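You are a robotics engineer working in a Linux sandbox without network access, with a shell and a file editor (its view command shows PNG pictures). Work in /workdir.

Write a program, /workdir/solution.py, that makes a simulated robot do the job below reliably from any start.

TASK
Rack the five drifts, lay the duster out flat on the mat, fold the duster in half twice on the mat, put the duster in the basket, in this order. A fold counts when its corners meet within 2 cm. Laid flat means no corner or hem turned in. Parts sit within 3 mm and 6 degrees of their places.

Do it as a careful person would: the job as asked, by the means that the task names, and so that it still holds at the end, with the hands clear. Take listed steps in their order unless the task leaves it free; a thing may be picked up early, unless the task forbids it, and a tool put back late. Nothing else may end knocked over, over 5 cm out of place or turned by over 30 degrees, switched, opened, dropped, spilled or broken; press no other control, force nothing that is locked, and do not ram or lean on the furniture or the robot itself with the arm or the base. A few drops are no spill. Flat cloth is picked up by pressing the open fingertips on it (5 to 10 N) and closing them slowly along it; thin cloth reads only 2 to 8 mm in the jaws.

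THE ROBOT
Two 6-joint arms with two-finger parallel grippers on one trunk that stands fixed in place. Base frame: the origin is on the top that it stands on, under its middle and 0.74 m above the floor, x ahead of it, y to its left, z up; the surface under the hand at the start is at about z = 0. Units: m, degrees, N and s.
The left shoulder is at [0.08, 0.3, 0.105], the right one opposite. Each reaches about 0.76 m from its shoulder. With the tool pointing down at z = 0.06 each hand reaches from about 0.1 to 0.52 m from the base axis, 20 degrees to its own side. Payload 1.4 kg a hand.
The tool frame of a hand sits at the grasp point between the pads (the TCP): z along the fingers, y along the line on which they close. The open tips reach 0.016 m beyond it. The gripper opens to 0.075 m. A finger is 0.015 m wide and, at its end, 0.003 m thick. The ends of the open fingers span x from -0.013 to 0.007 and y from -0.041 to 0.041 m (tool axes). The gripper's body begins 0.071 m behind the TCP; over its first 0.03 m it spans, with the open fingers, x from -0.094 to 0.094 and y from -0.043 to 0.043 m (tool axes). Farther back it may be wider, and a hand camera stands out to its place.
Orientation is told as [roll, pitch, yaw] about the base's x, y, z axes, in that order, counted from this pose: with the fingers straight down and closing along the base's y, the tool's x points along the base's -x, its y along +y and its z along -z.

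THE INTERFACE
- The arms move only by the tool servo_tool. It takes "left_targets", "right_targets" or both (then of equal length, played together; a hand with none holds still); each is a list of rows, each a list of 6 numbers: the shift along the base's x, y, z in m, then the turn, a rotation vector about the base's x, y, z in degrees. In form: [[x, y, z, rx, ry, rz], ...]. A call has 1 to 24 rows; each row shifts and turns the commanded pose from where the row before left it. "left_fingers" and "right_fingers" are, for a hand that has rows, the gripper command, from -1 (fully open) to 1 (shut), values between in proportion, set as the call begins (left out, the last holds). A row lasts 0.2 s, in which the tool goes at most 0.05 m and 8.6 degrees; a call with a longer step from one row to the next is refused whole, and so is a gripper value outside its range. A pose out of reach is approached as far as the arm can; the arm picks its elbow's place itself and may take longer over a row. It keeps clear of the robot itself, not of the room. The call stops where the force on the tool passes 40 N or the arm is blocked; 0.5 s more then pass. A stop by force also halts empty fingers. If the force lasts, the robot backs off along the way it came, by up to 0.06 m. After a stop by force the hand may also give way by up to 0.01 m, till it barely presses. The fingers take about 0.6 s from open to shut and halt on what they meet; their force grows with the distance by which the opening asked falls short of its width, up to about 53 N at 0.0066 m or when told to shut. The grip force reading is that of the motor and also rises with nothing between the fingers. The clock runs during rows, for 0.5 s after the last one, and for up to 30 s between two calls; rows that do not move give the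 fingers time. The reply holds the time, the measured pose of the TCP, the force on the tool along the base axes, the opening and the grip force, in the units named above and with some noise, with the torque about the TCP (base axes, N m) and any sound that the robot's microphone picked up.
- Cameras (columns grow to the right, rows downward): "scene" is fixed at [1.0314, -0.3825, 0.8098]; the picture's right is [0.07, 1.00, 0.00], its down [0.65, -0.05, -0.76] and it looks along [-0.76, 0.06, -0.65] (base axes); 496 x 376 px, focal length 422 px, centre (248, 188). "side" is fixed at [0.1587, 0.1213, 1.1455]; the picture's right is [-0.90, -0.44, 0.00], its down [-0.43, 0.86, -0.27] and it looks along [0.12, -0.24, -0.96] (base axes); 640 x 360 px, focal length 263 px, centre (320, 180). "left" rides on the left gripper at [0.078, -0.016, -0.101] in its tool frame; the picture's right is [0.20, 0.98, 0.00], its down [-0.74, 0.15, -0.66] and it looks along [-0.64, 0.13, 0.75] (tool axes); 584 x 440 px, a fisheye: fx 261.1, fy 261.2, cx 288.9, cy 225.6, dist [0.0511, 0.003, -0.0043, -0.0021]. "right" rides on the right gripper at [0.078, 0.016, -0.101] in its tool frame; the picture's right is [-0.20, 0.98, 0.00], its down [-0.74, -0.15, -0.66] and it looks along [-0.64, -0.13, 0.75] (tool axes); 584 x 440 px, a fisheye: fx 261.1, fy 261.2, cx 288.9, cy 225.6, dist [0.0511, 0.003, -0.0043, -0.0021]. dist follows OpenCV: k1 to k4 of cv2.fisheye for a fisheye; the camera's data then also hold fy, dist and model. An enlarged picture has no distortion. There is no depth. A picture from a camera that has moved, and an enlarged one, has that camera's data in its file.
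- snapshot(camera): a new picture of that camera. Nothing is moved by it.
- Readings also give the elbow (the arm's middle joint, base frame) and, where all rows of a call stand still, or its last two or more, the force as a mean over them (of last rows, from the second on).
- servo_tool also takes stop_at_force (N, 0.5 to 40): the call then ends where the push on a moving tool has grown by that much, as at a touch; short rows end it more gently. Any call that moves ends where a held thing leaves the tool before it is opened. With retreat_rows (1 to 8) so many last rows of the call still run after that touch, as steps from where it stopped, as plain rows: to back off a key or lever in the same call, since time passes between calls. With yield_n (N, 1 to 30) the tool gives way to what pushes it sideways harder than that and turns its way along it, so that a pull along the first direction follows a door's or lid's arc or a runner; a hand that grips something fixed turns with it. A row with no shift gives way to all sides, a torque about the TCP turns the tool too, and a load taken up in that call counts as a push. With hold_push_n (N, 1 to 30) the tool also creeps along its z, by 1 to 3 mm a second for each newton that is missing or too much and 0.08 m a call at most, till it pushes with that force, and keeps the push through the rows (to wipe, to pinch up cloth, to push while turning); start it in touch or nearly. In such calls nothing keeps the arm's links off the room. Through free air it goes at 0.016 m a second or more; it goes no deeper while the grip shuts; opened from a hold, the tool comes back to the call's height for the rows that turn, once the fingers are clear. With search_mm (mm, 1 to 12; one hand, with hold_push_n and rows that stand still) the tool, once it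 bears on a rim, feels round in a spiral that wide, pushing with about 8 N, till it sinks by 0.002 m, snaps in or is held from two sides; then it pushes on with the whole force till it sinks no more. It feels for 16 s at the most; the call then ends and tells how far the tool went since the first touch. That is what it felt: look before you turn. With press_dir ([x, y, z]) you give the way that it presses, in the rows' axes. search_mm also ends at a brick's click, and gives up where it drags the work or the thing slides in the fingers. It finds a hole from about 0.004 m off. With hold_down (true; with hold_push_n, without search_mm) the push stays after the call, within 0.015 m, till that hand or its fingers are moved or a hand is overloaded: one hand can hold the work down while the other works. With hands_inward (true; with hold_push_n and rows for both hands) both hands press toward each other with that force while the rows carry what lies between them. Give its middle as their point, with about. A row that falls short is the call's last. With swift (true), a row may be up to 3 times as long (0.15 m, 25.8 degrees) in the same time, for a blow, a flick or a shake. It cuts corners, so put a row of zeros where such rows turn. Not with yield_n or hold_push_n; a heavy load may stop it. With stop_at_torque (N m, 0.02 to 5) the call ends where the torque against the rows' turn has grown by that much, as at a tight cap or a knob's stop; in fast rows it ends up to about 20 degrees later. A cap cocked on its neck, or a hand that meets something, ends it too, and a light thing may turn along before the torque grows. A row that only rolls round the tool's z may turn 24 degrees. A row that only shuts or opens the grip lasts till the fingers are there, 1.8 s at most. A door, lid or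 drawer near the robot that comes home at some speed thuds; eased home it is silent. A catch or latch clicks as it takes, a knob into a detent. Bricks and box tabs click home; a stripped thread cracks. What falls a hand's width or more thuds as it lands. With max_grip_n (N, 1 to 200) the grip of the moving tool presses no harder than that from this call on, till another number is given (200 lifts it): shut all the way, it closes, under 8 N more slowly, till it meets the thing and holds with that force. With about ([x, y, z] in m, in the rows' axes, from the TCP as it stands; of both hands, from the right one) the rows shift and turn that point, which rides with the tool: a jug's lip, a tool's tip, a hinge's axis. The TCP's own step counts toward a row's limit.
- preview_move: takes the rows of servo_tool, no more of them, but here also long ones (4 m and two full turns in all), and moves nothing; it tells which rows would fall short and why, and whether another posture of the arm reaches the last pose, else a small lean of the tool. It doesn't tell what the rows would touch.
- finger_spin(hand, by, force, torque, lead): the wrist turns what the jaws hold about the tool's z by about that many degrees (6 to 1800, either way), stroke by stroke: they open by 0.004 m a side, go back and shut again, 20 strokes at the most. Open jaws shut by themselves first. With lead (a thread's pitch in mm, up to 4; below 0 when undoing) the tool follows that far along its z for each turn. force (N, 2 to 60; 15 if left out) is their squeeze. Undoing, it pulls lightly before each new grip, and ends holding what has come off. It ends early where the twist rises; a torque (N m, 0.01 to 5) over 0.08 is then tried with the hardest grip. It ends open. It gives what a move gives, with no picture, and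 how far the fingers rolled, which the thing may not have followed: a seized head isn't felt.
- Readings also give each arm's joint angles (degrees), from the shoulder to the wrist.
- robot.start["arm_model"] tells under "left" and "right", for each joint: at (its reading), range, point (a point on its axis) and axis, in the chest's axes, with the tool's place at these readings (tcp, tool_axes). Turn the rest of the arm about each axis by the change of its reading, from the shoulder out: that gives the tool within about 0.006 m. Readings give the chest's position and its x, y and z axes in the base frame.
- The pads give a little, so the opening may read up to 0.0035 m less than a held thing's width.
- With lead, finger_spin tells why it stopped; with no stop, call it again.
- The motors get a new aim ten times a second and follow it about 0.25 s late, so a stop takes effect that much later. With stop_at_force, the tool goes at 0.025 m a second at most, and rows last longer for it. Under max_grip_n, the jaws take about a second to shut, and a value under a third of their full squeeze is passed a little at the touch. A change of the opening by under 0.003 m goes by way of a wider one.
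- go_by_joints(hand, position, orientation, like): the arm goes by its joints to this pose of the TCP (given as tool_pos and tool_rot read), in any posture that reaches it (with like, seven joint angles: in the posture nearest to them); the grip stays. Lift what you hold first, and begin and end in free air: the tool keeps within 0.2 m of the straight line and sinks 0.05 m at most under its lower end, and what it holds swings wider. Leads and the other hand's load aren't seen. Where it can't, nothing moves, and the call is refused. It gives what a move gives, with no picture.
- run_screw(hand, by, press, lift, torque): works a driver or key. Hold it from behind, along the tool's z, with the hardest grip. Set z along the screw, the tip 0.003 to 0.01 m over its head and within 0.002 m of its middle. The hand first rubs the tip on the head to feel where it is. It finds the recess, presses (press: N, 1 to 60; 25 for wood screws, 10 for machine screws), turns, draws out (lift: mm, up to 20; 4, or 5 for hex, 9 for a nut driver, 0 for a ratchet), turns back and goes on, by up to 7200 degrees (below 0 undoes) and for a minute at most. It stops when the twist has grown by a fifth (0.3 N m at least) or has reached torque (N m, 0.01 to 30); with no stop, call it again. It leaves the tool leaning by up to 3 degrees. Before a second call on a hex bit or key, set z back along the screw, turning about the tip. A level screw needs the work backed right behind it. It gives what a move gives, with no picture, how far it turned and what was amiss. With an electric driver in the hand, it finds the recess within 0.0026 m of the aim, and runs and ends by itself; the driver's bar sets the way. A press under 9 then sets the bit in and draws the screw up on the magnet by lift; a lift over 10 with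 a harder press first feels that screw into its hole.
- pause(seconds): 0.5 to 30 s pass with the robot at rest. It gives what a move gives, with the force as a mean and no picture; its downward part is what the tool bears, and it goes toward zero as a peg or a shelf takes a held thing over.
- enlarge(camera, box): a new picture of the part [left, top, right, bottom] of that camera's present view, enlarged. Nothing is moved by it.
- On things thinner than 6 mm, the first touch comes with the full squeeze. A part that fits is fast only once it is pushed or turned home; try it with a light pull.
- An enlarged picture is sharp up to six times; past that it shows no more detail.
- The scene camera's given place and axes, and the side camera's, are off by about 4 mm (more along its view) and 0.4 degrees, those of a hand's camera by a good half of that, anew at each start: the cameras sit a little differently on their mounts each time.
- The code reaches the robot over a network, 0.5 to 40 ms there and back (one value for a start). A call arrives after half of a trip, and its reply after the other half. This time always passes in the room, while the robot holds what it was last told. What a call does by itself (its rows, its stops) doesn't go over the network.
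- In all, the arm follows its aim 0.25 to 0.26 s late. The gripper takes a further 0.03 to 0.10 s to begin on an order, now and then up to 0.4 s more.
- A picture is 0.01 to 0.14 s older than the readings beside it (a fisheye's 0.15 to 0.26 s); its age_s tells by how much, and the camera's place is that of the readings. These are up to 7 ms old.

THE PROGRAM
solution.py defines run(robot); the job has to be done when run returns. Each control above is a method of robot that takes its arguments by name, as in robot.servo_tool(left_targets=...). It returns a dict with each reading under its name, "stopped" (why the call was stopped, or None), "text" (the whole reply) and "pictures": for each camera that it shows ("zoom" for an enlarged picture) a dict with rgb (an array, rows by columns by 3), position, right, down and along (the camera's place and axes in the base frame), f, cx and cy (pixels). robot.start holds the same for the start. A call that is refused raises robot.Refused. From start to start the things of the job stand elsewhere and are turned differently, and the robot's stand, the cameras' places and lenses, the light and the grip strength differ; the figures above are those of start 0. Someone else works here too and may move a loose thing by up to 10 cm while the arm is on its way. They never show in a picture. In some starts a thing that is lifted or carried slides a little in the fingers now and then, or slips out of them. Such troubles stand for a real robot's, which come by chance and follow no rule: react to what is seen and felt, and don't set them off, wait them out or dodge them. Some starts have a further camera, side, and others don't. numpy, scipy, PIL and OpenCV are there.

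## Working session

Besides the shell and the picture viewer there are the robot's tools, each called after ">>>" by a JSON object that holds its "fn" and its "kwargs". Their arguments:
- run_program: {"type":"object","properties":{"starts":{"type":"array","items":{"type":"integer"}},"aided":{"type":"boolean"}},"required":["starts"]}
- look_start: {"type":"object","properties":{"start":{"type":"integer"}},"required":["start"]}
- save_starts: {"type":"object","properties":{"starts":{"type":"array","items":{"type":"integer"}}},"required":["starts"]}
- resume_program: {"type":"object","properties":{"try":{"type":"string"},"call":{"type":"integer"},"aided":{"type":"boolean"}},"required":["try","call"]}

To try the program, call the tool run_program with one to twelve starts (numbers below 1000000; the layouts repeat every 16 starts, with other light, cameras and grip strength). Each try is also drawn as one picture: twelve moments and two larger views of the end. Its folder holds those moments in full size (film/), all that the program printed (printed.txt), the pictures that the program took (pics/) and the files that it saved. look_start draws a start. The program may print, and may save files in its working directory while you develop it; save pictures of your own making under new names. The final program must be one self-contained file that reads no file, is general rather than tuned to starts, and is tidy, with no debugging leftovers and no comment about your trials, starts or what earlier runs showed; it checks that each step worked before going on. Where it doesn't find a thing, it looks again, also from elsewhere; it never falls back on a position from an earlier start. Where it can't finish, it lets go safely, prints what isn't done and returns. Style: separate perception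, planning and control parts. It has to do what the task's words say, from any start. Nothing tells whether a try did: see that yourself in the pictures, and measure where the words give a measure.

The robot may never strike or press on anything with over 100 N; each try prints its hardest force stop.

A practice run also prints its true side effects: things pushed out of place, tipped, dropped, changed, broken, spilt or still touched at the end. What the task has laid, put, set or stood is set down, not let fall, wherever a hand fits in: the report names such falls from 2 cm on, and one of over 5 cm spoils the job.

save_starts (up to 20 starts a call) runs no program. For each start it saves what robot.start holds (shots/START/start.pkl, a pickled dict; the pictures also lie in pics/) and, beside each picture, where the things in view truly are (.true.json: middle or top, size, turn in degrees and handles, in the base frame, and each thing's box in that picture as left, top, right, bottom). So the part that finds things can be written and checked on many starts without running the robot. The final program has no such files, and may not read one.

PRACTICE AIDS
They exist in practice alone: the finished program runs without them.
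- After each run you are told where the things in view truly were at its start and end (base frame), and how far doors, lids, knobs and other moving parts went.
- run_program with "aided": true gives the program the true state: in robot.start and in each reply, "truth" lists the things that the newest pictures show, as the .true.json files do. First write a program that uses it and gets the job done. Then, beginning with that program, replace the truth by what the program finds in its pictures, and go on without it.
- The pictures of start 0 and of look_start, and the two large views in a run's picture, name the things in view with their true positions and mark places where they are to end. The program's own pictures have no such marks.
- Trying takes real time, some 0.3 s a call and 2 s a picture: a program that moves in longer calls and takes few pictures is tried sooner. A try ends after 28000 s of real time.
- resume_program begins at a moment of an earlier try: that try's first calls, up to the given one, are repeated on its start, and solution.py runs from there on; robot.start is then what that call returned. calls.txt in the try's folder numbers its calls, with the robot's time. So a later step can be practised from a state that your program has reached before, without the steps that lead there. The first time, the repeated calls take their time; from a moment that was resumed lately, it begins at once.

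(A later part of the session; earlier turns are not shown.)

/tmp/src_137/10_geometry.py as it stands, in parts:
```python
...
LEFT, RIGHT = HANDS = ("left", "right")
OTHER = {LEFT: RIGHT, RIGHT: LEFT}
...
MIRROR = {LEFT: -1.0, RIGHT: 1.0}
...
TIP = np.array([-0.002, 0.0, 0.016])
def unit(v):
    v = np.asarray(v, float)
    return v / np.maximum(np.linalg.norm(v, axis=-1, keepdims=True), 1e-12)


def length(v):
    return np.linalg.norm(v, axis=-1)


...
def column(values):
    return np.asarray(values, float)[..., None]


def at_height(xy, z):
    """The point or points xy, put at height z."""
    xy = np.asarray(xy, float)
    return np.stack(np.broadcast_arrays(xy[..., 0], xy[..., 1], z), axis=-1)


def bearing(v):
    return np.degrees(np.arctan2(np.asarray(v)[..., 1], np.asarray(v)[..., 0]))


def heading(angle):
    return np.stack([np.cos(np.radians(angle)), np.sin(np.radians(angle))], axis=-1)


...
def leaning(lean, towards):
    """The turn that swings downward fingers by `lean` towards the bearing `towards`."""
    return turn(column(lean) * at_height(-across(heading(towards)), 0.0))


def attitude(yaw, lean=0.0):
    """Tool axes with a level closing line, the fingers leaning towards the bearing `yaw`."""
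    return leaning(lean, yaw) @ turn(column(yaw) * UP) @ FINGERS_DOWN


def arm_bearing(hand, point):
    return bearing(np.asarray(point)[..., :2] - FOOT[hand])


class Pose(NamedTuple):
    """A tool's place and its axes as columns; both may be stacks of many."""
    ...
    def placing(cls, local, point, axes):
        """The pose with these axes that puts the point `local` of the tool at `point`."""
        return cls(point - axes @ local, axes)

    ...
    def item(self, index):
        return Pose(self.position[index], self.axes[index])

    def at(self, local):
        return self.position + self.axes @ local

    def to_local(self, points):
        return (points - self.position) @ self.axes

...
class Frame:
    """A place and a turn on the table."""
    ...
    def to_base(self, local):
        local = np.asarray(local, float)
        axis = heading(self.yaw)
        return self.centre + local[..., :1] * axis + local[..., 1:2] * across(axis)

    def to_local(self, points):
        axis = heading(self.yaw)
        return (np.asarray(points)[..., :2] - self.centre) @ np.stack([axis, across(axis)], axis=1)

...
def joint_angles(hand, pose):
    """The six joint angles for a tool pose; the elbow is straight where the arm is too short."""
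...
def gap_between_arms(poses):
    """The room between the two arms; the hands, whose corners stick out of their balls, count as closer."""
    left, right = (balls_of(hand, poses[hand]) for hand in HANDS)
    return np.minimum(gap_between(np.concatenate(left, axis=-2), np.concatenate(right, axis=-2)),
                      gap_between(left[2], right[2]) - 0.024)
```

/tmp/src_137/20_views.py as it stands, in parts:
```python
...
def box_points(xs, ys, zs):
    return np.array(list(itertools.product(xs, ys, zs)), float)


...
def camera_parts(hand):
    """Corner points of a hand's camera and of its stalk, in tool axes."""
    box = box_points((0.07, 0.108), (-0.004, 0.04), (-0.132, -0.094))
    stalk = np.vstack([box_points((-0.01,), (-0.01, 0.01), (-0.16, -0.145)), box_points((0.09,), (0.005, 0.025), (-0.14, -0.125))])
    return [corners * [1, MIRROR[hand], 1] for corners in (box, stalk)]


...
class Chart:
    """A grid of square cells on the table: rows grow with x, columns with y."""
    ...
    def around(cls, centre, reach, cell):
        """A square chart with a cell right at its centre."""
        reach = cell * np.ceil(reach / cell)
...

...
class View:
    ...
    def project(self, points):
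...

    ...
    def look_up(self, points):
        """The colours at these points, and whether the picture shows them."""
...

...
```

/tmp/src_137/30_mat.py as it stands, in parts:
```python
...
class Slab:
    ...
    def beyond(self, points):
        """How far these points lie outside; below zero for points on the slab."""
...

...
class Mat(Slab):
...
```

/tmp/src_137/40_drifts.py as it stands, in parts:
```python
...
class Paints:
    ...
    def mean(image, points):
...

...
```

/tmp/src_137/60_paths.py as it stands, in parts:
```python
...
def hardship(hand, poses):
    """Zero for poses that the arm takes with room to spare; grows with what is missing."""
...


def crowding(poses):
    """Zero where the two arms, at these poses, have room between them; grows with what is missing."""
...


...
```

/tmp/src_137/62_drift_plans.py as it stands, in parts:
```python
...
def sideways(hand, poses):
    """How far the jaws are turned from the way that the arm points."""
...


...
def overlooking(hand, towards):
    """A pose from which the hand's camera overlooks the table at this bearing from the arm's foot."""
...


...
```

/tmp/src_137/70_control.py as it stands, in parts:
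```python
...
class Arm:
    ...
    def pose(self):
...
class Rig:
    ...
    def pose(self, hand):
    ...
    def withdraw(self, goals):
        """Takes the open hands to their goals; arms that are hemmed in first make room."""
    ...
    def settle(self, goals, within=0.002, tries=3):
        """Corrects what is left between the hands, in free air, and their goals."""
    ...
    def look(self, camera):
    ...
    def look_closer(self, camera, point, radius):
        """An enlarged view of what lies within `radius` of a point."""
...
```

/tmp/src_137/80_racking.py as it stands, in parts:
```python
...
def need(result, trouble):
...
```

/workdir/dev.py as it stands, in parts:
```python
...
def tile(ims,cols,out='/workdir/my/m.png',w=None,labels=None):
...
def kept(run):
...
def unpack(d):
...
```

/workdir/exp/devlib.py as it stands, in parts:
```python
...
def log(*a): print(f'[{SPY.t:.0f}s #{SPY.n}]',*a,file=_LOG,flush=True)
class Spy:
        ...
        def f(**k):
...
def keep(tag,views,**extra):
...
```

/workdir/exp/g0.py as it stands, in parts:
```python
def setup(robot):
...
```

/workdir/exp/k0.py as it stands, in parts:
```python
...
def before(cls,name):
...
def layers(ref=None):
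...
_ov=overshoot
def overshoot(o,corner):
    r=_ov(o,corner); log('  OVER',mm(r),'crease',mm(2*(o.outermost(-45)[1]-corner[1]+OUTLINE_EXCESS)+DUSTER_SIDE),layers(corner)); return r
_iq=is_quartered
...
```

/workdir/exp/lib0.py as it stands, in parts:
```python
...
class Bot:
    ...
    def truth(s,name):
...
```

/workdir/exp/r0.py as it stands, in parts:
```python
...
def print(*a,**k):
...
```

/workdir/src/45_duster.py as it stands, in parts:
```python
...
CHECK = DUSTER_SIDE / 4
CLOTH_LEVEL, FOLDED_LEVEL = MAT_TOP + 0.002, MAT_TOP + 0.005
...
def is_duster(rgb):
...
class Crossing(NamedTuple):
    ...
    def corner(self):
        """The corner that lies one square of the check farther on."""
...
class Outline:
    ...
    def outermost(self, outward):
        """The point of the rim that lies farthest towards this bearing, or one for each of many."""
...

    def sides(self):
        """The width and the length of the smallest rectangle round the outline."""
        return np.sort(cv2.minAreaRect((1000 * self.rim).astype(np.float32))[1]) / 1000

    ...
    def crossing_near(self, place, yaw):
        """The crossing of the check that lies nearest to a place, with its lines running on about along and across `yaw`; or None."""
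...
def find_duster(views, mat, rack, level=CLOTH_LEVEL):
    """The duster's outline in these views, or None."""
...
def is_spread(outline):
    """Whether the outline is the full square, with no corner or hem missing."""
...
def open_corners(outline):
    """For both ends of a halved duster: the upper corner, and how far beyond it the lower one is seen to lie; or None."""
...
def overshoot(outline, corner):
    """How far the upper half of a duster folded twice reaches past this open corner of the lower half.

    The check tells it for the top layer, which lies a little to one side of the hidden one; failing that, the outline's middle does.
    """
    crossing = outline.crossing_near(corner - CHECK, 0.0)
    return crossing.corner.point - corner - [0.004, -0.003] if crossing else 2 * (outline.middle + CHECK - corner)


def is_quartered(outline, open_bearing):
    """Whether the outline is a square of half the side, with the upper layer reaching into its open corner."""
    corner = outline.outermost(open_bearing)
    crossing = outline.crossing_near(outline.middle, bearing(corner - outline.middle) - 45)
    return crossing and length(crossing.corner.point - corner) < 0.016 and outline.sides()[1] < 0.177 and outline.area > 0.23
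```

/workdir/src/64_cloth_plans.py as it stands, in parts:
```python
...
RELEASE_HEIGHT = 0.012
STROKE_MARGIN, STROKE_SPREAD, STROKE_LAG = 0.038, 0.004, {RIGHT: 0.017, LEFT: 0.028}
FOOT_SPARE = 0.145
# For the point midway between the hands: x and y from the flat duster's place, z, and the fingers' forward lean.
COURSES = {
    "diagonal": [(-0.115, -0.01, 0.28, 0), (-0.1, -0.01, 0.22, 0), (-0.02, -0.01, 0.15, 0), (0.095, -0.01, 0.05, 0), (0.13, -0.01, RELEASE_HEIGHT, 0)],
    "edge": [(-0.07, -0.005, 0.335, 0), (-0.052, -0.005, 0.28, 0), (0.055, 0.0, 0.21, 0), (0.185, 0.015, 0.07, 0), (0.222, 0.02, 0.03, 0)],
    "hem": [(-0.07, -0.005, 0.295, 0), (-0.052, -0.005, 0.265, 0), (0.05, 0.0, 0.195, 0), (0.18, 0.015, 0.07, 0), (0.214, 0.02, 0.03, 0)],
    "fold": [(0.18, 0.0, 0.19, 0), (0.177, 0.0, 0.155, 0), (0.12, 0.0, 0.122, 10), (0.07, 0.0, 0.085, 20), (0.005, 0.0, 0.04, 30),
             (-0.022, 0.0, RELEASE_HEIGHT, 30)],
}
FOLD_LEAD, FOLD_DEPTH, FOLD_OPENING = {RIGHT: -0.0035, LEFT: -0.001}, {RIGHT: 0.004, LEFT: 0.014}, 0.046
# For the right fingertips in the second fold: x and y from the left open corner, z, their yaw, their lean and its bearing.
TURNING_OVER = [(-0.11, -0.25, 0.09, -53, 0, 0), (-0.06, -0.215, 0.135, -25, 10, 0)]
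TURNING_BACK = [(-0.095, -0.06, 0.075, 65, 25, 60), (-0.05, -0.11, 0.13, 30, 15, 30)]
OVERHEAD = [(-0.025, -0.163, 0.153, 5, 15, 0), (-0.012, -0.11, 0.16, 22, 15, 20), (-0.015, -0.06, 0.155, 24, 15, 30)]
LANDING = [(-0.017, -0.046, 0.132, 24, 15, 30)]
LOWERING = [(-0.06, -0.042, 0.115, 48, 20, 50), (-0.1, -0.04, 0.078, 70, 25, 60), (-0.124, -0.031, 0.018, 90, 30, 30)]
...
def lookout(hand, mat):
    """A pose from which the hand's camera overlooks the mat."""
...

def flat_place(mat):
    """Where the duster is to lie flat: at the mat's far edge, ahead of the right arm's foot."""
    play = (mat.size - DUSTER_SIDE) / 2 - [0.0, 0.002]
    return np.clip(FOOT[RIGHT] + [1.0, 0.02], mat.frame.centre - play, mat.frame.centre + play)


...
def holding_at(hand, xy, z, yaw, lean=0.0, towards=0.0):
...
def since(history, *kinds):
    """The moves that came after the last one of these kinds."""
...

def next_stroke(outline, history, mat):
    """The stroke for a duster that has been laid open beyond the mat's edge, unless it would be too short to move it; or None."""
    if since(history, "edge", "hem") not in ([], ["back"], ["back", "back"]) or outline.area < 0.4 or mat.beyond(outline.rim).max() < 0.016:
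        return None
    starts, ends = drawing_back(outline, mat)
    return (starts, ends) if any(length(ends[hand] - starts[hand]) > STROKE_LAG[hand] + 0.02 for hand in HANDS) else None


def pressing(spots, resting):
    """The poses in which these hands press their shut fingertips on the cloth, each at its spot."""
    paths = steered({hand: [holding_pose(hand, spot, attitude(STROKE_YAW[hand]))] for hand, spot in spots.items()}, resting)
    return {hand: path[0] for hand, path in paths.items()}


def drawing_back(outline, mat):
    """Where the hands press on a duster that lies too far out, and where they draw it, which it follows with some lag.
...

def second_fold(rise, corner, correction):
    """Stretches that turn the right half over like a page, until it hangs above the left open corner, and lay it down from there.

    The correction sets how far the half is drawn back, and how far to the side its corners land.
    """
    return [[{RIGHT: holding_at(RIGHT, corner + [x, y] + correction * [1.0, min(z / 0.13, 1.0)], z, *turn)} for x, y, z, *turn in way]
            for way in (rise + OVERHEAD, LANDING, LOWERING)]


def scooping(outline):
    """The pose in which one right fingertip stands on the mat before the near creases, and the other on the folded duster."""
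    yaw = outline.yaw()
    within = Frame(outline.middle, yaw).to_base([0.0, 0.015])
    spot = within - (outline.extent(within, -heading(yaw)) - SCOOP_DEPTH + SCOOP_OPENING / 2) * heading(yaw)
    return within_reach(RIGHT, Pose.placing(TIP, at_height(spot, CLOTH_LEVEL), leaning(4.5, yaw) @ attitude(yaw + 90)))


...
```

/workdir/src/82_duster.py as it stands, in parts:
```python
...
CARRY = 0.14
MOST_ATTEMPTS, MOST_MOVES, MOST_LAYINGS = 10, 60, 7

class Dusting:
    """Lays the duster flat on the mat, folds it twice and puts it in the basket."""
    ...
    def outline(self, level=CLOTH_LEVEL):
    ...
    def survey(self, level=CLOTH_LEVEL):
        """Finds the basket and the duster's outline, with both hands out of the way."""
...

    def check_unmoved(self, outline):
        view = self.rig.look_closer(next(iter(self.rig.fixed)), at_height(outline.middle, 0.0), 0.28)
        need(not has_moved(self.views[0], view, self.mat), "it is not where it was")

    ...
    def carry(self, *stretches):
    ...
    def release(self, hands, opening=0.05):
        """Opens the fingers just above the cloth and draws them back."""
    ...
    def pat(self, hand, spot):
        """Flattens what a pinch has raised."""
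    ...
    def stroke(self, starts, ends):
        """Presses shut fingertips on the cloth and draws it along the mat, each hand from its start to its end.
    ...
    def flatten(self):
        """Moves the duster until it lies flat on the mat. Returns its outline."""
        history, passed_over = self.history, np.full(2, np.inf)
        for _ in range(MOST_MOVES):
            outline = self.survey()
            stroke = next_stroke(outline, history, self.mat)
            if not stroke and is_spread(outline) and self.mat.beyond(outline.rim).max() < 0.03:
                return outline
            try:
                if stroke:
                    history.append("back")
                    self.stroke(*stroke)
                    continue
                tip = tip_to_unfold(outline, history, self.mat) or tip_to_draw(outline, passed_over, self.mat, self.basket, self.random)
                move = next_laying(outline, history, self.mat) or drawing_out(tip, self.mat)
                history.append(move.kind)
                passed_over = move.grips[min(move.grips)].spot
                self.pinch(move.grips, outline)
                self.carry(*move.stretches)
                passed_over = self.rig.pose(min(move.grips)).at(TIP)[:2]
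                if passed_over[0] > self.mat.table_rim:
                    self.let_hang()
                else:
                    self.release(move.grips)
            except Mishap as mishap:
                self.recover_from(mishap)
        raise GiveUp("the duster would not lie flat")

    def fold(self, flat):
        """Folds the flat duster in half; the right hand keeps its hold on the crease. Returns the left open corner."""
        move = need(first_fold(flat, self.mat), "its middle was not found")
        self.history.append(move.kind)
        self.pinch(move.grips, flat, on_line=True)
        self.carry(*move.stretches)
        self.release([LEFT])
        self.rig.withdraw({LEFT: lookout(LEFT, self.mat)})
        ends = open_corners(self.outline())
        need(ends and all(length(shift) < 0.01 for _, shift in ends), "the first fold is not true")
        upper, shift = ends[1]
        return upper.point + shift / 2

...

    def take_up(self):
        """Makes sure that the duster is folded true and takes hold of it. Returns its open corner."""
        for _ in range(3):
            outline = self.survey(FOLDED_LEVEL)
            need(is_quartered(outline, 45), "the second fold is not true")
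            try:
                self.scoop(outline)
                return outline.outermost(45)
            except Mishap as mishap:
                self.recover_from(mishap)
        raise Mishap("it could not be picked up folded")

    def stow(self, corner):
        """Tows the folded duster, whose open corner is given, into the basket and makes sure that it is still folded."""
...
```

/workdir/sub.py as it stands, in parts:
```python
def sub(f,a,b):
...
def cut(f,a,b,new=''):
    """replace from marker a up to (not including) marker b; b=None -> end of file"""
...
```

```bash
cd /workdir; cp -r src /tmp/src_140; cat > /tmp/ed.py <<'E'
from sub import *
P='src/64_cloth_plans.py'; D='src/45_duster.py'; J='src/82_duster.py'
sub(P,'{RIGHT: 0.017, LEFT: 0.028}','{RIGHT: 0.025, LEFT: 0.036}')
sub(P,'FOOT_SPARE = 0.145','FOOT_SPARE = 0.138\nOVERHANG, MOST_OVERHANG = 0.025, 0.035')
sub(P,'/ 2 - [0.0, 0.002]','/ 2 + [0.0, 0.004]')
cut(P,'def next_stroke','def pressing','''def needs_drawing_back(outline, history, mat):
    """Whether a duster that has just been laid open lies too far beyond the mat's edge."""
    strokes = since(history, "edge", "hem")
    allowed = MOST_OVERHANG if strokes and not is_spread(outline) else OVERHANG
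    return strokes in ([], ["back"], ["back", "back"]) and outline.area > 0.4 and mat.beyond(outline.rim).max() > allowed


''')
cut(P,'def second_fold','def scooping','''def second_fold(rise, corner, correction):
    """Stretches that turn the right half over like a page, until it hangs above the left open corner, and lay it down from there.

    The corner is a frame along the duster's sides. The correction sets how far the half is drawn back, and how far to the side it lands.
    """
    return [[{RIGHT: holding_at(RIGHT, corner.to_base([x, y] + correction * [1.0, min(z / 0.13, 1.0)]), z, corner.yaw + yaw, lean, corner.yaw + towards)}
             for x, y, z, yaw, lean, towards in way] for way in (rise + OVERHEAD, LANDING, LOWERING)]


''')
sub(P,'def flat_place','''def inspecting(hand, place, other):
    """A pose that has the hand's camera right above this place, looking nearly straight down; `other` is the other hand's pose."""
    yaw, lean, z = box_points(range(-90, 91, 10), (-20, -30, -40), (0.24, 0.28)).T
    yaw += arm_bearing(hand, place)
    options = Pose.placing(camera_parts(hand).mean(axis=0), at_height(np.tile(place, (len(z), 1)), z), leaning(lean, yaw) @ attitude(yaw))
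    return options.item(np.argmin(hardship(hand, options) + crowding({hand: options, OTHER[hand]: other}) + 0.001 * sideways(hand, options)))


def flat_place''')
sub(J,'''            stroke = next_stroke(outline, history, self.mat)
            if not stroke and is_spread(outline) and self.mat.beyond(outline.rim).max() < 0.03:
                return outline
            try:
                if stroke:
                    history.append("back")
                    self.stroke(*stroke)
                    continue
''','''            try:
                if needs_drawing_back(outline, history, self.mat):
                    history.append("back")
                    self.stroke(*drawing_back(outline, self.mat))
                    continue
                if is_spread(outline) and self.mat.beyond(outline.rim).max() <= MOST_OVERHANG:
                    return outline
''')
cut(J,'        ends = open_corners(self.outline())','    def take_up','''        outline = self.outline()
        ends = open_corners(outline)
        need(ends and all(length(shift) < 0.01 for _, shift in ends), "the first fold is not true")
        need(outline.height_at(45) < TUCK_HEIGHT, "a corner is tucked in")
        upper, shift = ends[1]
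        return Frame(upper.point + shift / 2, bearing(-upper.inward) - 45)

    def fold_again(self, corner):
        """Turns the right half over onto the left one, and lays it down once more if their corners do not meet."""
        self.history.append("second fold")
        correction = np.zeros(2)
        for rise in (TURNING_OVER, TURNING_BACK):
            for stations in second_fold(rise, corner, correction):
                self.carry(stations)
                self.rig.look(RIGHT)
                self.rig.settle(stations[-1], within=0.004, tries=1)
            miss = overshoot(self.outline(FOLDED_LEVEL), corner)
            if length(miss) < 0.012:
                break
            correction -= np.clip(0.7 * miss, -0.015, 0.015)
        self.release([RIGHT], 0.02)
        self.pat(RIGHT, corner.centre - 0.018)

''')
sub(J,'MOST_ATTEMPTS, MOST_MOVES, MOST_LAYINGS = 10, 60, 7','TUCK_HEIGHT = 0.017\nMOST_ATTEMPTS, MOST_MOVES = 10, 60')
sub(D,'''    def sides(self):''','''    def height_at(self, outward):
        """How high the corner that points to this bearing stands: where the sight lines to it meet. Zero unless two views show it."""
        places, sights = at_height(Chart.around(self.outermost(outward), 0.04, 0.0005).places(), self.level), []
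        for view in self.views:
            rgb, shown = view.look_up(places)
            cloth = places[ndimage.binary_opening(shown & is_duster(rgb), iterations=2)]
            if shown.mean() > 0.9 and len(cloth):
                reach = cloth[:, :2] @ heading(outward)
                ray = unit(cloth[reach > reach.max() - 0.0015].mean(axis=0) - view.position)
                sights.append((np.eye(3) - np.outer(ray, ray)) @ np.column_stack([np.eye(3), view.position]))
        return np.linalg.solve(*np.hsplit(sum(sights), [3]))[2, 0] if len(sights) > 1 else 0.0

    def sides(self):''')
cut(D,'''    crossing = outline.crossing_near(corner - CHECK, 0.0)''','def is_quartered','''    crossing = outline.crossing_near(corner.to_base([-CHECK, -CHECK]), corner.yaw)
    return corner.to_local(crossing.corner.point) - [0.007, -0.003] if crossing else 2 * (corner.to_local(outline.middle) + CHECK)


''')
sub('exp/k0.py',"r=_ov(o,corner); log(","r=_ov(o,corner); corner=corner.centre; log(")
E
python3 - < /tmp/ed.py; sed -n 139,157p src/10_geometry.py; sed -n 1,35p src/60_paths.py; grep -n -A8 "def sideways\|def overlooking" src/*.py
cat > exp/a1.py <<'E'
VAR=dict()
IDS={}
def rel(tag=''):
    c=np.array(SPY.truth['duster']['own_corners'])
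    if not IDS: IDS.update({k:int(np.argmax(c[:,:2]@d)) for k,d in zip('ABCD',([-1,1],[1,1],[1,-1],[-1,-1]))})
    A,B,C,D=(1000*c[IDS[k]] for k in 'ABCD'); f=lambda v:str(v.round().astype(int).tolist()).replace(' ','')
    log('REL',tag,'A',f(A),'B-A',f(B-A),'D-C',f(D-C),'D-A',f(D-A),'AC-BD',round(length(A-C)-length(B-D)),'max',round(1000*max(length(a-b) for a in c for b in c)))
def main(robot):
    COURSES['fold']=VAR.pop('fold',COURSES['fold']); globals().update(VAR)
    D=setup(robot); D.history=['hem','back']; o=D.survey(); rel('flat')
    try: corner=D.fold(o)
    finally: rel('half')
    log('REL yaw',corner.yaw)
    if VAR.get('stop')==1: return
    D.fold_again(corner); D.survey(FOLDED_LEVEL); rel('quarter')
    if VAR.get('stop')==2: return
    try: c=D.take_up(); rel('scooped'); D.stow(c)
    finally: rel('basket')
E
./var a1 "stop=2,fold=[(0.18,-0.012,0.19,0),(0.177,-0.012,0.155,0),(0.12,-0.012,0.122,10),(0.07,-0.008,0.085,20),(0.005,0.004,0.04,30),(-0.022,0.015,0.012,30)]"
```

```text
class Frame:
    """A place and a turn on the table."""
    centre: np.ndarray
    yaw: float

    def to_base(self, local):
        local = np.asarray(local, float)
        axis = heading(self.yaw)
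        return self.centre + local[..., :1] * axis + local[..., 1:2] * across(axis)

    def to_local(self, points):
        axis = heading(self.yaw)
        return (np.asarray(points)[..., :2] - self.centre) @ np.stack([axis, across(axis)], axis=1)

    def corners(self, size):
        """The corners of a rectangle of this size, anticlockwise."""
        return self.to_base(np.array([[-1, -1], [1, -1], [1, 1], [-1, 1]]) * np.asarray(size) / 2)




# ======================================================================================
# Planning: paths
# ======================================================================================

JOINT_SPARE = 7.0
BODY_SPARE, ARM_SPARE, AXIS_SPARE = 0.032, 0.038, 0.07
SWING_POSES = 12


def hardship(hand, poses):
    """Zero for poses that the arm takes with room to spare; grows with what is missing."""
    return (np.maximum(JOINT_SPARE - joint_room(hand, poses), 0.0)
            + 400 * np.maximum(BODY_SPARE - gap_to_body(hand, poses), 0.0)
            + 200 * np.maximum(AXIS_SPARE - length(poses.at(WRIST_IN_TOOL)[..., :2] - FOOT[hand]), 0.0))


def crowding(poses):
    """Zero where the two arms, at these poses, have room between them; grows with what is missing."""
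    return 400 * np.maximum(ARM_SPARE - gap_between_arms(poses), 0.0)


def shifted(poses, shift):
    return {hand: pose.moved(shift) for hand, pose in poses.items()}


def holding_pose(hand, tip, axes):
    """The pose that puts the fingertips at `tip`, as near to the given axes as the arm can take it."""
    lean, towards, twist = box_points(range(0, 90, 6), range(0, 360, 30), range(-90, 91, 15)).T
    options = Pose.placing(TIP, tip, leaning(lean, towards + arm_bearing(hand, tip)) @ turn(column(twist) * UP) @ axes)
    return options.item(np.argmin(30 * hardship(hand, options) + lean + 1.2 * np.abs(twist)))


def within_reach(hand, pose, spare=JOINT_SPARE - 1):
src/62_drift_plans.py:39:def sideways(hand, poses):
src/62_drift_plans.py-40-    """How far the jaws are turned from the way that the arm points."""
src/62_drift_plans.py-41-    return np.abs(wrap(bearing(poses.axes[..., 1]) - 90 - arm_bearing(hand, poses.position)))
src/62_drift_plans.py-42-
src/62_drift_plans.py-43-
src/62_drift_plans.py-44-def slant(held):
src/62_drift_plans.py-45-    """The lean of the fingers when the drift that they hold, given in tool axes, is upright."""
src/62_drift_plans.py-46-    return np.degrees(np.arctan2(-held.axis[0], -held.axis[2]))
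src/62_drift_plans.py-47-
--
src/62_drift_plans.py:98:def overlooking(hand, towards):
src/62_drift_plans.py-99-    """A pose from which the hand's camera overlooks the table at this bearing from the arm's foot."""
src/62_drift_plans.py-100-    return within_reach(hand, Pose(at_height(FOOT[hand] + 0.33 * heading(towards), 0.2), attitude(towards, 20.0)))
src/62_drift_plans.py-101-
src/62_drift_plans.py-102-
src/62_drift_plans.py-103-def clamped(loose):
src/62_drift_plans.py-104-    """A drift, given in tool axes, as it sits once the jaws have shut on it."""
src/62_drift_plans.py-105-    return Drift(loose.index, loose.centre * [1, 0, 1], unit(loose.axis * [1, 0, 1]))
```

>>> {"fn": "resume_program", "kwargs": {"try": "096_start122", "call": 414, "aided": true}}

```text
start 122: the program ran to its end; ended at 548 s after 75 calls; force stops 0; side effects: none; picture: runs/141_start122/film.png
truly, at the start (base frame, m): red bearing drift middle [0.448, -0.59, 0.025], turned -13.0 degrees; purple bearing drift middle [0.331, -0.599, 0.025], turned 35.0 degrees; blue bearing drift middle [0.282, -0.725, 0.025], turned -172.0 degrees; green bearing drift middle [0.322, -0.54, 0.025], turned 99.0 degrees; orange bearing drift middle [0.421, -0.654, 0.025], turned 47.0 degrees; duster middle [0.21, -0.313, 0.023], its own corners [[0.149, -0.327, 0.005], [0.118, -0.255, 0.009], [0.226, -0.354, 0.048], [0.298, -0.379, 0.004]], 23% lying open; mat top [0.22, -0.3, 0.003], turned 90.0 degrees; cloth basket top [0.304, 0.116, 0.004], turned 77.0 degrees; basket middle [0.304, 0.116, 0.02], turned 77.0 degrees; clipboard middle [-0.105, -0.72, 0.009], turned 176.0 degrees
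truly, at the end (base frame, m): red bearing drift middle [0.227, -0.683, 0.033], turned -37.0 degrees; purple bearing drift middle [0.227, -0.635, 0.033], turned 20.0 degrees; blue bearing drift middle [0.227, -0.587, 0.033], turned -172.0 degrees; green bearing drift middle [0.175, -0.663, 0.033], turned 35.0 degrees; orange bearing drift middle [0.175, -0.607, 0.033], turned 17.0 degrees; duster middle [0.324, -0.189, 0.007], its own corners [[0.405, -0.12, 0.01], [0.393, -0.112, 0.009], [0.393, -0.113, 0.007], [0.395, -0.115, 0.004]], 27% lying open; mat top [0.22, -0.3, 0.003], turned 90.0 degrees; cloth basket top [0.304, 0.116, 0.004], turned 77.0 degrees; basket middle [0.304, 0.116, 0.02], turned 77.0 degrees
real 135 cpu 10
```

```bash
cd /workdir; grep -E "REL|OVER|Trace|Error|Mishap" runs/141*/log.txt | cut -c1-200
```

```text
[470s #10] REL flat A [163,-144,10] B-A [310,-7,-7] D-C [-314,14,-4] D-A [-16,-308,-6] AC-BD -5 max 444
[512s #45] REL half A [395,-115,4] B-A [-2,2,8] D-C [2,-5,-11] D-A [1,-315,0] AC-BD -7 max 317
[512s #45] REL yaw 1.68840671519348
[527s #57]   OVER [-0.2, -4.6] crease 4.8 [[2, -10, 4], [0, -8, 7], [0, -7, 9], [12, -15, 9]] max 14 xy 14
[548s #75] REL quarter A [395,-115,4] B-A [-2,2,3] D-C [12,-8,1] D-A [10,-5,6] AC-BD -8 max 14
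```

```bash
cd /workdir; python3 - <<'E'
from dev import *
K=kept('141_start122'); ims=[]
print([(k[0],k[1],len(k[2])) for k in K])
tag,n,vs,tr,ex=K[-1]
for v in vs:
    v=unpack(v)
    if v.position[2]>1.05: continue
    p=v.project(np.array([0.325,-0.19,0.01])); q=np.abs(v.project(np.array([0.325,-0.19,0.01])+at_height(0.13*heading(np.arange(0,360,30)),0))-p).max(axis=0)
    x0,y0=np.maximum(p-q,0).astype(int); x1,y1=(p+q).astype(int); ims.append(cv2.resize(v.rgb[y0:y1,x0:x1],None,fx=3,fy=3,interpolation=cv2.INTER_CUBIC))
tile(ims,3,w=520)
E
```

```text
[('state', 8, 4), ('tip', 20, 1), ('tip', 22, 1), ('tip', 26, 1), ('tip', 30, 1), ('tip', 34, 1), ('fold', 45, 3), ('fold_again', 57, 3), ('fold_again', 73, 4)]
```

View /workdir/my/m.png

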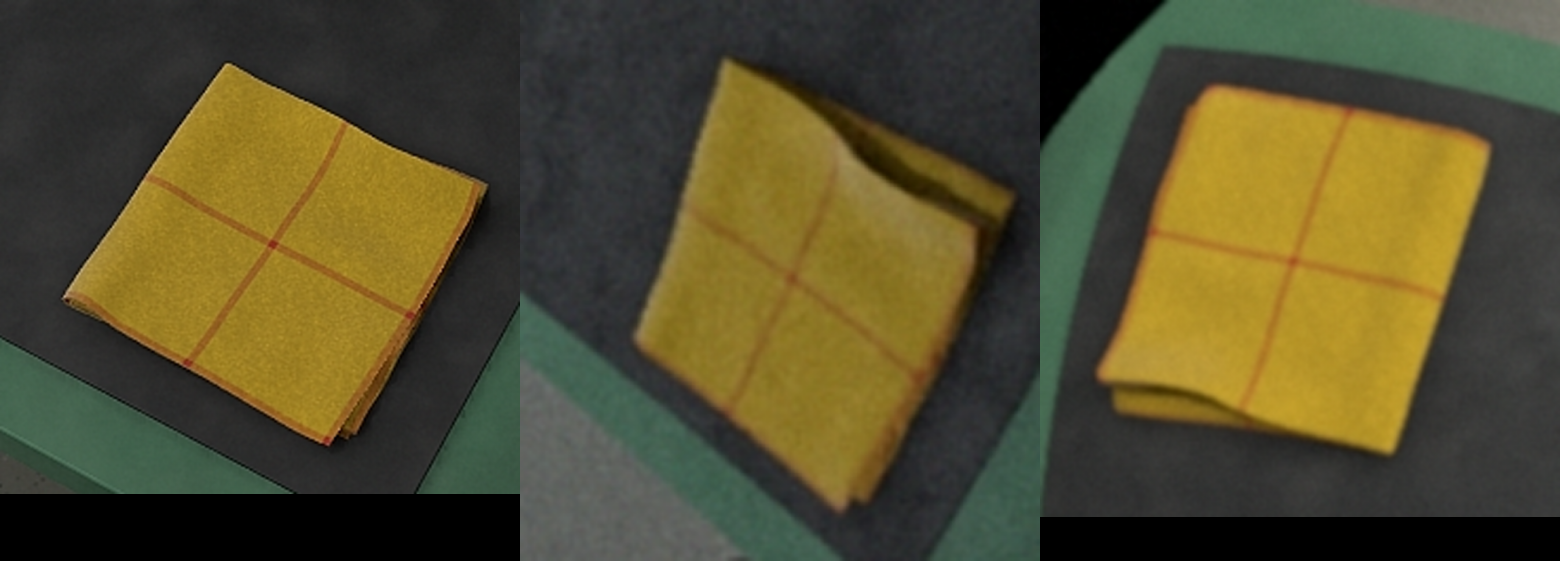

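```bash
cd /workdir; grep SAY runs/140*/log.txt | cut -c1-170; for r in 109 111 112 113; do echo $r; grep SAY runs/${r}_*/log.txt | cut -c1-170 | tail -12; done; grep OVER runs/139_start143/log.txt runs/139_start147/log.txt runs/139_start144/log.txt| cut -c14-170
```

```text
[587s #6] SAY  D[0,-310,4] C[-3,-320,17] D-C [3,10,-13] max 324
[587s #6] SAY corner err [-1.6, -6.4]
[596s #13] SAY (-110,-250,90,-53,0,0) D[-34,-306,4] C[-38,-314,10] D-C [4,8,-6] max 319
[600s #19] SAY (-60,-215,135,-25,10,0) D[-39,-292,25] C[7,-248,23] D-C [-46,-44,2] max 298
[602s #24] SAY (-25,-163,153,5,15,0) D[53,-186,33] C[24,-142,28] D-C [29,-44,5] max 199
[605s #30] SAY (-12,-110,160,22,15,20) D[48,-89,29] C[13,-56,35] D-C [35,-33,-6] max 108
[607s #35] SAY (-15,-60,155,24,15,30) D[44,-37,29] C[9,-7,34] D-C [35,-30,-5] max 66
[608s #40] SAY (-17,-46,132,24,15,30) D[34,-32,6] C[4,1,10] D-C [30,-33,-4] max 51
[610s #45] SAY (-60,-42,115,48,20,50) D[32,-32,9] C[3,1,6] D-C [29,-33,3] max 49
[612s #50] SAY (-100,-40,78,70,25,60) D[12,-18,16] C[-3,14,4] D-C [15,-32,12] max 37
[614s #55] SAY (-124,-31,18,90,30,30) D[0,-10,17] C[-13,20,4] D-C [13,-30,13] max 35
[614s #55] SAY real 87 cpu 5
109
[512s #6] SAY  C[7,-314,8] D[6,-314,15] max 315
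[517s #10] SAY (-100,-250,120,-53,0) C[-66,-294,4] D[-66,-294,6] max 300
[522s #14] SAY (-42,-35,140,15,25) C[31,-39,13] D[24,-34,9] max 50
[525s #18] SAY (-50,-27,126,25,25) C[15,-6,6] D[15,-6,4] max 20
[526s #21] SAY (-75,-26,110,45,25) C[13,-2,4] D[10,-3,4] max 17
[528s #24] SAY (-110,-27,75,70,25) C[1,4,8] D[-2,3,7] max 7
[530s #27] SAY (-138,-28,20,92,30) C[-4,6,9] D[-8,5,7] max 9
[530s #27] SAY real 43 cpu 3
111
[512s #6] SAY  C[7,-314,8] D[6,-314,15] max 315
[517s #10] SAY (-110,-250,90,-53,0) C[-37,-300,7] D[-45,-292,6] max 301
[522s #14] SAY (-70,-150,135,10,20) C[11,-174,17] D[-13,-186,13] max 186
[523s #17] SAY (-55,-100,145,25,25,20) C[24,-96,24] D[-2,-94,17] max 99
[525s #20] SAY (-50,-60,140,30,30,30) C[17,-13,24] D[-12,-19,16] max 30
[526s #23] SAY (-55,-45,122,35,30,35) C[28,-11,11] D[-9,-16,11] max 37
[528s #26] SAY (-80,-45,100,50,30,50) C[21,-8,5] D[-10,-16,9] max 33
[530s #29] SAY (-110,-42,68,70,25,60) C[8,-4,7] D[-12,-16,7] max 23
[533s #33] SAY (-138,-32,20,92,30,20) C[-18,10,9] D[-35,-7,7] max 35
[533s #33] SAY real 46 cpu 3
112
[512s #6] SAY  C[7,-314,8] D[6,-314,15] max 315
[517s #10] SAY (-110,-250,90,-53,0) C[-37,-300,7] D[-45,-290,6] max 300
[521s #14] SAY (-25,-165,155,5,15) C[45,-147,25] D[41,-140,25] max 154
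[523s #17] SAY (-10,-110,160,25,15,20) C[56,-81,31] D[48,-78,29] max 102
[525s #20] SAY (-10,-60,155,35,15,30) C[41,-13,26] D[37,-15,24] max 49
[526s #23] SAY (-20,-40,135,40,15,35) C[27,-8,6] D[3,2,4] max 32
[528s #26] SAY (-60,-40,118,50,20,50) C[23,-8,4] D[3,2,4] max 28
[529s #29] SAY (-105,-40,80,70,25,60) C[12,-7,4] D[-2,3,7] max 16
[532s #33] SAY (-138,-32,20,92,30,20) C[-9,10,7] D[-20,16,4] max 25
[532s #33] SAY real 43 cpu 3
113
[525s #18] SAY (-12,-50,133,32,15,30) C[34,-10,7] D[11,1,4] max 39
[528s #21] SAY (-124,-35,18,90,30,30) C[6,-6,8] D[-6,4,8] max 14
[534s #25] SAY (-10,-60,155,35,15,30) C[58,-23,34] D[47,-23,29] A[-1,-1,4] B[-5,-3,11] max 70
[537s #29] SAY (-12,-50,133,32,15,30) C[26,-7,7] D[5,2,7] A[-1,-1,4] B[-5,-3,11] max 32
[540s #32] SAY (-124,-35,18,90,30,30) C[8,-6,7] D[-6,3,8] max 15
[546s #36] SAY (-10,-60,155,25,15,30) C[53,-26,29] D[43,-19,27] A[-1,-1,4] B[-5,-3,11] max 65
[549s #40] SAY (-12,-45,133,25,15,30) C[28,-6,5] D[12,4,4] A[-1,-1,4] B[-5,-3,11] max 34
[553s #44] SAY (-124,-35,18,90,30,30) C[7,-4,9] D[-3,3,9] A[-1,-1,4] B[-5,-2,7] max 11
[560s #48] SAY (-25,-60,155,20,15,30) C[41,-36,29] D[31,-24,28] A[-1,-1,4] B[-5,-3,11] max 60
[561s #51] SAY (-28,-40,130,22,15,30) C[27,-8,5] D[4,1,4] A[-1,-1,4] B[-5,-3,8] max 33
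[565s #55] SAY (-124,-35,18,90,30,30) C[5,-2,7] D[-6,4,8] A[-1,-1,4] B[-5,-3,8] max 11
[565s #55] SAY real 95 cpu 4
t143/log.txt:[478s #355]   OVER [8.6, 2.9] crease 0.9 [[-10, -3, 4], [-11, -4, 7], [-13, 4, 9], [-3, -4, 12]] max 13 xy 13
t143/log.txt:[489s #365]   OVER [3.0, 10.6] crease 15.9 [[-10, -3, 4], [-12, -3, 6], [-17, 8, 7], [-8, 4, 11]] max 13 xy 13
t143/log.txt:[500s #374]   OVER [5.3, 7.3] crease 15.9 [[-10, -3, 4], [-12, -3, 7], [-19, -3, 8], [-8, 3, 10]] max 13 xy 13
t143/log.txt:[511s #384]   OVER [3.0, 7.6] crease 15.9 [[-10, -3, 4], [-12, -3, 7], [-25, 0, 7], [-9, 0, 10]] max 16 xy 16
t143/log.txt:[522s #394]   OVER [-2.1, 10.9] crease 12.9 [[-10, -3, 4], [-25, 2, 7], [-11, -2, 8], [-13, 5, 9]] max 16 xy 16
t143/log.txt:[533s #404]   OVER [2.3, 6.3] crease 12.9 [[-10, -3, 4], [-11, -2, 8], [-13, 0, 9], [-37, -12, 9]] max 29 xy 28
t147/log.txt:[680s #488]   OVER [10.3, -0.7] crease 3.2 [[0, 6, 9], [3, 0, 9], [10, 0, 11], [-3, 4, 18]] max 15 xy 14
t147/log.txt:[691s #497]   OVER [2.2, 9.7] crease 21.2 [[1, 6, 8], [3, 0, 8], [5, 8, 9], [-13, 12, 12]] max 20 xy 20
t147/log.txt:[701s #506]   OVER [1.5, 12.0] crease 21.2 [[0, 7, 7], [3, 0, 7], [2, 7, 8], [-6, -13, 9]] max 22 xy 22
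t147/log.txt:[713s #517]   OVER [3.9, 9.1] crease 12.2 [[0, 7, 7], [3, 0, 8], [4, 4, 9], [-4, -16, 9]] max 23 xy 23
t147/log.txt:[724s #527]   OVER [-2.8, 9.0] crease 21.2 [[-1, 7, 8], [3, -1, 9], [-2, 5, 10], [-9, -25, 11]] max 33 xy 33
t147/log.txt:[736s #537]   OVER [-5.4, 8.2] crease 18.2 [[-1, 7, 8], [2, -1, 10], [-3, 3, 10], [-11, -32, 10]] max 40 xy 40
t147/log.txt:[748s #548]   OVER [-0.4, 0.3] crease 12.2 [[-2, 7, 10], [2, -1, 10], [-8, -41, 11], [2, -5, 12]] max 48 xy 48
t144/log.txt:[548s #399]   OVER [4.3, -3.4] crease -1.1 [[-3, -9, 4], [-7, -6, 6], [-9, -4, 7], [3, -9, 10]] max 13 xy 13
```

```bash
cd /workdir; ./var a1 "stop=1,fold=[(0.18,-0.04,0.19,0),(0.177,-0.04,0.155,0),(0.12,-0.04,0.122,10),(0.07,-0.025,0.085,20),(0.005,0.005,0.04,30),(-0.022,0.03,0.012,30)]"
```

```text
(no output)
```

>>> {"fn": "resume_program", "kwargs": {"try": "096_start122", "call": 414, "aided": true}}

```text
start 122: the program ran to its end; ended at 507 s after 33 calls; force stops 0; side effects: duster is still touched; picture: runs/142_start122/film.png
truly, at the start (base frame, m): red bearing drift middle [0.448, -0.59, 0.025], turned -13.0 degrees; purple bearing drift middle [0.331, -0.599, 0.025], turned 35.0 degrees; blue bearing drift middle [0.282, -0.725, 0.025], turned -172.0 degrees; green bearing drift middle [0.322, -0.54, 0.025], turned 99.0 degrees; orange bearing drift middle [0.421, -0.654, 0.025], turned 47.0 degrees; duster middle [0.21, -0.313, 0.023], its own corners [[0.149, -0.327, 0.005], [0.118, -0.255, 0.009], [0.226, -0.354, 0.048], [0.298, -0.379, 0.004]], 23% lying open; mat top [0.22, -0.3, 0.003], turned 90.0 degrees; cloth basket top [0.304, 0.116, 0.004], turned 77.0 degrees; basket middle [0.304, 0.116, 0.02], turned 77.0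 degrees; clipboard middle [-0.105, -0.72, 0.009], turned 176.0 degrees
truly, at the end (base frame, m): red bearing drift middle [0.227, -0.683, 0.033], turned -37.0 degrees; purple bearing drift middle [0.227, -0.635, 0.033], turned 20.0 degrees; blue bearing drift middle [0.227, -0.587, 0.033], turned -172.0 degrees; green bearing drift middle [0.175, -0.663, 0.033], turned 35.0 degrees; orange bearing drift middle [0.175, -0.607, 0.033], turned 17.0 degrees; duster middle [0.319, -0.254, 0.006], its own corners [[0.388, -0.416, 0.004], [0.389, -0.408, 0.014], [0.392, -0.095, 0.008], [0.393, -0.103, 0.004]], 50% lying open; mat top [0.22, -0.3, 0.003], turned 90.0 degrees; cloth basket top [0.304, 0.116, 0.004], turned 77.0 degrees; basket middle [0.304, 0.116, 0.02], turned 77.0 degrees
real 58 cpu 6
```

```bash
cd /workdir; grep -E "REL|OVER|Trace|Error|Mishap" runs/142*/log.txt | cut -c1-200
```

```text
[470s #10] REL flat A [163,-144,10] B-A [310,-7,-7] D-C [-314,14,-4] D-A [-16,-308,-6] AC-BD -5 max 444
[507s #33] REL half A [393,-103,4] B-A [-1,8,4] D-C [-1,-8,-10] D-A [-5,-313,0] AC-BD -16 max 321
[507s #33] REL yaw 0.3083149358546464
```

```bash
cd /workdir; cat > /tmp/ed.py <<'E'
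from sub import *
P='src/64_cloth_plans.py'; D='src/45_duster.py'; J='src/82_duster.py'
cut(P,'    "fold": [','}\nFOLD_LEAD','''    "fold": [(0.18, -0.035, 0.19, 0), (0.177, -0.035, 0.155, 0), (0.12, -0.035, 0.122, 10), (0.07, -0.023, 0.085, 20), (0.005, 0.002, 0.04, 30),
             (-0.022, 0.022, RELEASE_HEIGHT, 30)],
''')
cut(P,'def inspecting','def flat_place','''def inspecting(hand, place, other):
    """A pose from which the hand's camera looks down on this place, past the fingertips; `other` is the other hand's pose."""
    yaw, lean, _ = box_points(range(-90, 91, 10), range(-12, 13, 4), (0,)).T + [[arm_bearing(hand, place)], [0], [0]]
    options = Pose.placing(np.array([0.0, 0.016 * MIRROR[hand], 0.23]), at_height(place, 0.0), leaning(lean, yaw) @ attitude(yaw))
    return options.item(np.argmin(30 * (hardship(hand, options) + crowding({hand: options, OTHER[hand]: other})) + lean + 0.05 * sideways(hand, options)))


''')
sub(J,'all(length(shift) < 0.01 for','all(length(shift + [0.0, 0.003]) < 0.012 for')
sub(J,'''    def check_unmoved''','''    def inspect(self, hand, place):
        """The outline of the folded duster at this place, as the hand's camera shows it from above."""
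        self.rig.withdraw({hand: inspecting(hand, place, self.rig.pose(OTHER[hand]))})
        view = self.rig.look_closer(hand, at_height(place, 0.0), 0.14)
        return need(find_duster([view], self.mat, self.rack, FOLDED_LEVEL), "it was lost from sight")

    def check_unmoved''')
E
python3 - < /tmp/ed.py; cat >> exp/k0.py <<'E'
def overhead(s,hand,place,tag):
    try:
        o=s.inspect(hand,place); s.rig.look('scene'); keep(tag,o.views+[s.rig.look_closer('scene',at_height(place,0.0),0.15)],basket=s.basket.frame.__dict__,**ex(s)); log('INSPECT',tag,layers())
    except Mishap: log('INSPECT failed')
@before(Dusting,'take_up')
def _(s,*a): overhead(s,RIGHT,s.rig.pose(RIGHT).at(TIP)[:2]-0.055,'over_mat')
_stow=Dusting.stow
def stow(s,*a):
    try: _stow(s,*a)
    finally:
        if not s.holding: overhead(s,LEFT,s.basket.frame.centre,'over_basket')
Dusting.stow=stow
E
python3 - <<'E'
from dev import *
for my in (-0.3,-0.2):
    mat=Mat(Frame(np.array([0.22,my]),0.0))
    for h,p in ((RIGHT,[0.325,-0.19]),(LEFT,[0.21,0.07]),(LEFT,[0.31,0.12]),(LEFT,[0.22,0.21]),(LEFT,[0.3,0.22])):
        P=inspecting(h,np.array(p),lookout(OTHER[h],mat)); print(h,p,P.at(camera_parts(h)[0].mean(axis=0)),joint_angles(h,P).round(),hardship(h,P),gap_between_arms({h:P,OTHER[h]:lookout(OTHER[h],mat)}))
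E
./var a1 "stop=0"
```

```text
right [0.325, -0.19] [ 0.178  -0.2489  0.317 ] [19. -4. 84. 88. 89. -4.] 6.8100954713360835 0.11781268312108467
left [0.21, 0.07] [0.1218 0.2016 0.317 ] [53. -7. 87. 88. 89. -4.] 7.0856648532856354 0.27287763873835286
left [0.31, 0.12] [0.1803 0.2109 0.317 ] [32.  0. 80. 88. 89. -3.] 6.647075759853166 0.319969459278525
left [0.22, 0.21] [0.1153 0.3289 0.317 ] [ 19. -22.  98.  94.  84. -30.] 13.363609110791401 0.3945813279025688
left [0.3, 0.22] [0.1491 0.2682 0.317 ] [ 14. -11.  90.  89.  89.  -4.] 7.869688036539358 0.4179605807688544
right [0.325, -0.19] [ 0.178  -0.2489  0.317 ] [19. -4. 84. 88. 89. -4.] 6.8100954713360835 0.20844319367704112
left [0.21, 0.07] [0.1218 0.2016 0.317 ] [53. -7. 87. 88. 89. -4.] 7.0856648532856354 0.27287763873835286
left [0.31, 0.12] [0.1803 0.2109 0.317 ] [32.  0. 80. 88. 89. -3.] 6.647075759853166 0.319969459278525
left [0.22, 0.21] [0.1153 0.3289 0.317 ] [ 19. -22.  98.  94.  84. -30.] 13.363609110791401 0.3945813279025688
left [0.3, 0.22] [0.1491 0.2682 0.317 ] [ 14. -11.  90.  89.  89.  -4.] 7.869688036539358 0.4179605807688544
```

```bash
cd /workdir; cat > /tmp/ed.py <<'E'
from sub import *
P='src/64_cloth_plans.py'
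cut(P,'    yaw, lean, _ = box_points(range(-90, 91, 10), range(-12','def flat_place','''    yaw, towards, lean = box_points(range(0, 360, 10), range(0, 360, 20), range(0, 41, 4)).T
    options = Pose.placing(np.array([0.0, 0.016 * MIRROR[hand], 0.22]), at_height(place, 0.0), leaning(lean, towards) @ attitude(yaw))
    aside = length(options.at(camera_parts(hand)[0].mean(axis=0))[:, :2] - place)
    return options.item(np.argmin(hardship(hand, options) + crowding({hand: options, OTHER[hand]: other}) + aside))


''')
E
python3 - < /tmp/ed.py; python3 - <<'E'
from dev import *
for my in (-0.3,):
    mat=Mat(Frame(np.array([0.22,my]),0.0))
    for h in HANDS: print(lookout(h,mat).at(camera_parts(h)[0].mean(axis=0)))
    for h,p in ((RIGHT,[0.325,-0.19]),(LEFT,[0.21,0.07]),(LEFT,[0.31,0.12]),(LEFT,[0.22,0.21]),(LEFT,[0.3,0.22])):
        P=inspecting(h,np.array(p),lookout(OTHER[h],mat)); print(h,p,P.at(camera_parts(h)[0].mean(axis=0)),joint_angles(h,P).round(),hardship(h,P),gap_between_arms({h:P,OTHER[h]:lookout(OTHER[h],mat)}))
E
```

```text
[0.1366 0.0686 0.4334]
[ 0.263  -0.3217  0.3855]
right [0.325, -0.19] [ 0.2693 -0.2074  0.3397] [  62.  -28.  116.   81.  111. -110.] 0.0 0.08650344045117936
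left [0.21, 0.07] [0.1908 0.1628 0.3314] [ 95. -30. 115.  81. 109. -87.] 0.0 0.23836946505348292
left [0.31, 0.12] [0.2543 0.1374 0.3397] [ 75. -14. 107.  81. 113. -97.] 0.0 0.2395354921019557
left [0.22, 0.21] [0.0891 0.3757 0.2725] [ 19. -44. 113.  89.  81. -50.] 8.001725502911526 0.3761681013279647
left [0.3, 0.22] [0.2261 0.3366 0.3158] [ 43. -40. 117.  81.  99. -89.] 0.0 0.35542766530855024
```

```bash
cd /workdir; cat > /tmp/ed.py <<'E'
from sub import *
P='src/64_cloth_plans.py'
cut(P,'    yaw, towards, lean = box_points(range(0, 360, 10)','def flat_place','''    yaw, forward, aside = box_points(range(0, 360, 10), range(-12, 13, 4), range(-36, 37, 4)).T
    axes = leaning(aside, yaw + 90) @ leaning(forward, yaw) @ attitude(yaw)
    camera = at_height(place - column(0.34 * np.tan(np.radians(forward + 12))) * heading(yaw), 0.34)
    options = Pose.placing(camera_parts(hand)[0].mean(axis=0), camera, axes)
    return options.item(np.argmin(30 * (hardship(hand, options) + crowding({hand: options, OTHER[hand]: other})) + 5 * forward + np.abs(aside)))


''')
E
python3 - < /tmp/ed.py; python3 - <<'E'
from dev import *
for my in (-0.3,):
    mat=Mat(Frame(np.array([0.22,my]),0.0))
    for h,p in ((RIGHT,[0.325,-0.19]),(LEFT,[0.21,0.07]),(LEFT,[0.31,0.12]),(LEFT,[0.22,0.21]),(LEFT,[0.3,0.22]),(RIGHT,[0.21,0.07]),(RIGHT,[0.31,0.12]),(RIGHT,[0.22,0.21]),(RIGHT,[0.3,0.22])):
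        O=lookout(OTHER[h],mat) if h==LEFT or p[1]<0 else overlooking(LEFT,45)
        P=inspecting(h,np.array(p),O); print(h,p,P.at(camera_parts(h)[0].mean(axis=0)),joint_angles(h,P).round(),hardship(h,P),gap_between_arms({h:P,OTHER[h]:O}))
E
```

```text
right [0.325, -0.19] [ 0.325 -0.19   0.34 ] [ -4. -18. 105.  79.  82. 105.] 0.0 0.10588624630531179
left [0.21, 0.07] [0.21 0.07 0.34] [ 27. -18. 104.  80.  80.  97.] 0.0 0.27758486131285115
left [0.31, 0.12] [0.31 0.12 0.34] [ 8. -5. 94. 79. 78. 88.] 0.0 0.3244587235773003
left [0.22, 0.21] [0.22 0.21 0.34] [-16. -19. 106.  80.  66.  54.] 0.0 0.3964152426553736
left [0.3, 0.22] [0.3  0.22 0.34] [-16. -12. 100.  80.  74.  74.] 0.0 0.4153592461031556
right [0.21, 0.07] [0.21 0.07 0.34] [ 50.   7.  81.  80.  81. 110.] 0.0 0.20998774185244698
right [0.31, 0.12] [0.31 0.12 0.34] [ 44.  32.  49.  81.  82. 103.] 0.12013283780552797 0.22034930984389053
right [0.22, 0.21] [0.22 0.21 0.34] [ 59.  37.  43.  70.  87. 107.] 0.0 0.09634382775598005
right [0.3, 0.22] [0.3  0.22 0.34] [ 55.  37.  44.  61.  99. 118.] 7.303748080147102 0.1417566491033466
```

```bash
cd /workdir; ./var a1 "stop=0"
```

```text
(no output)
```

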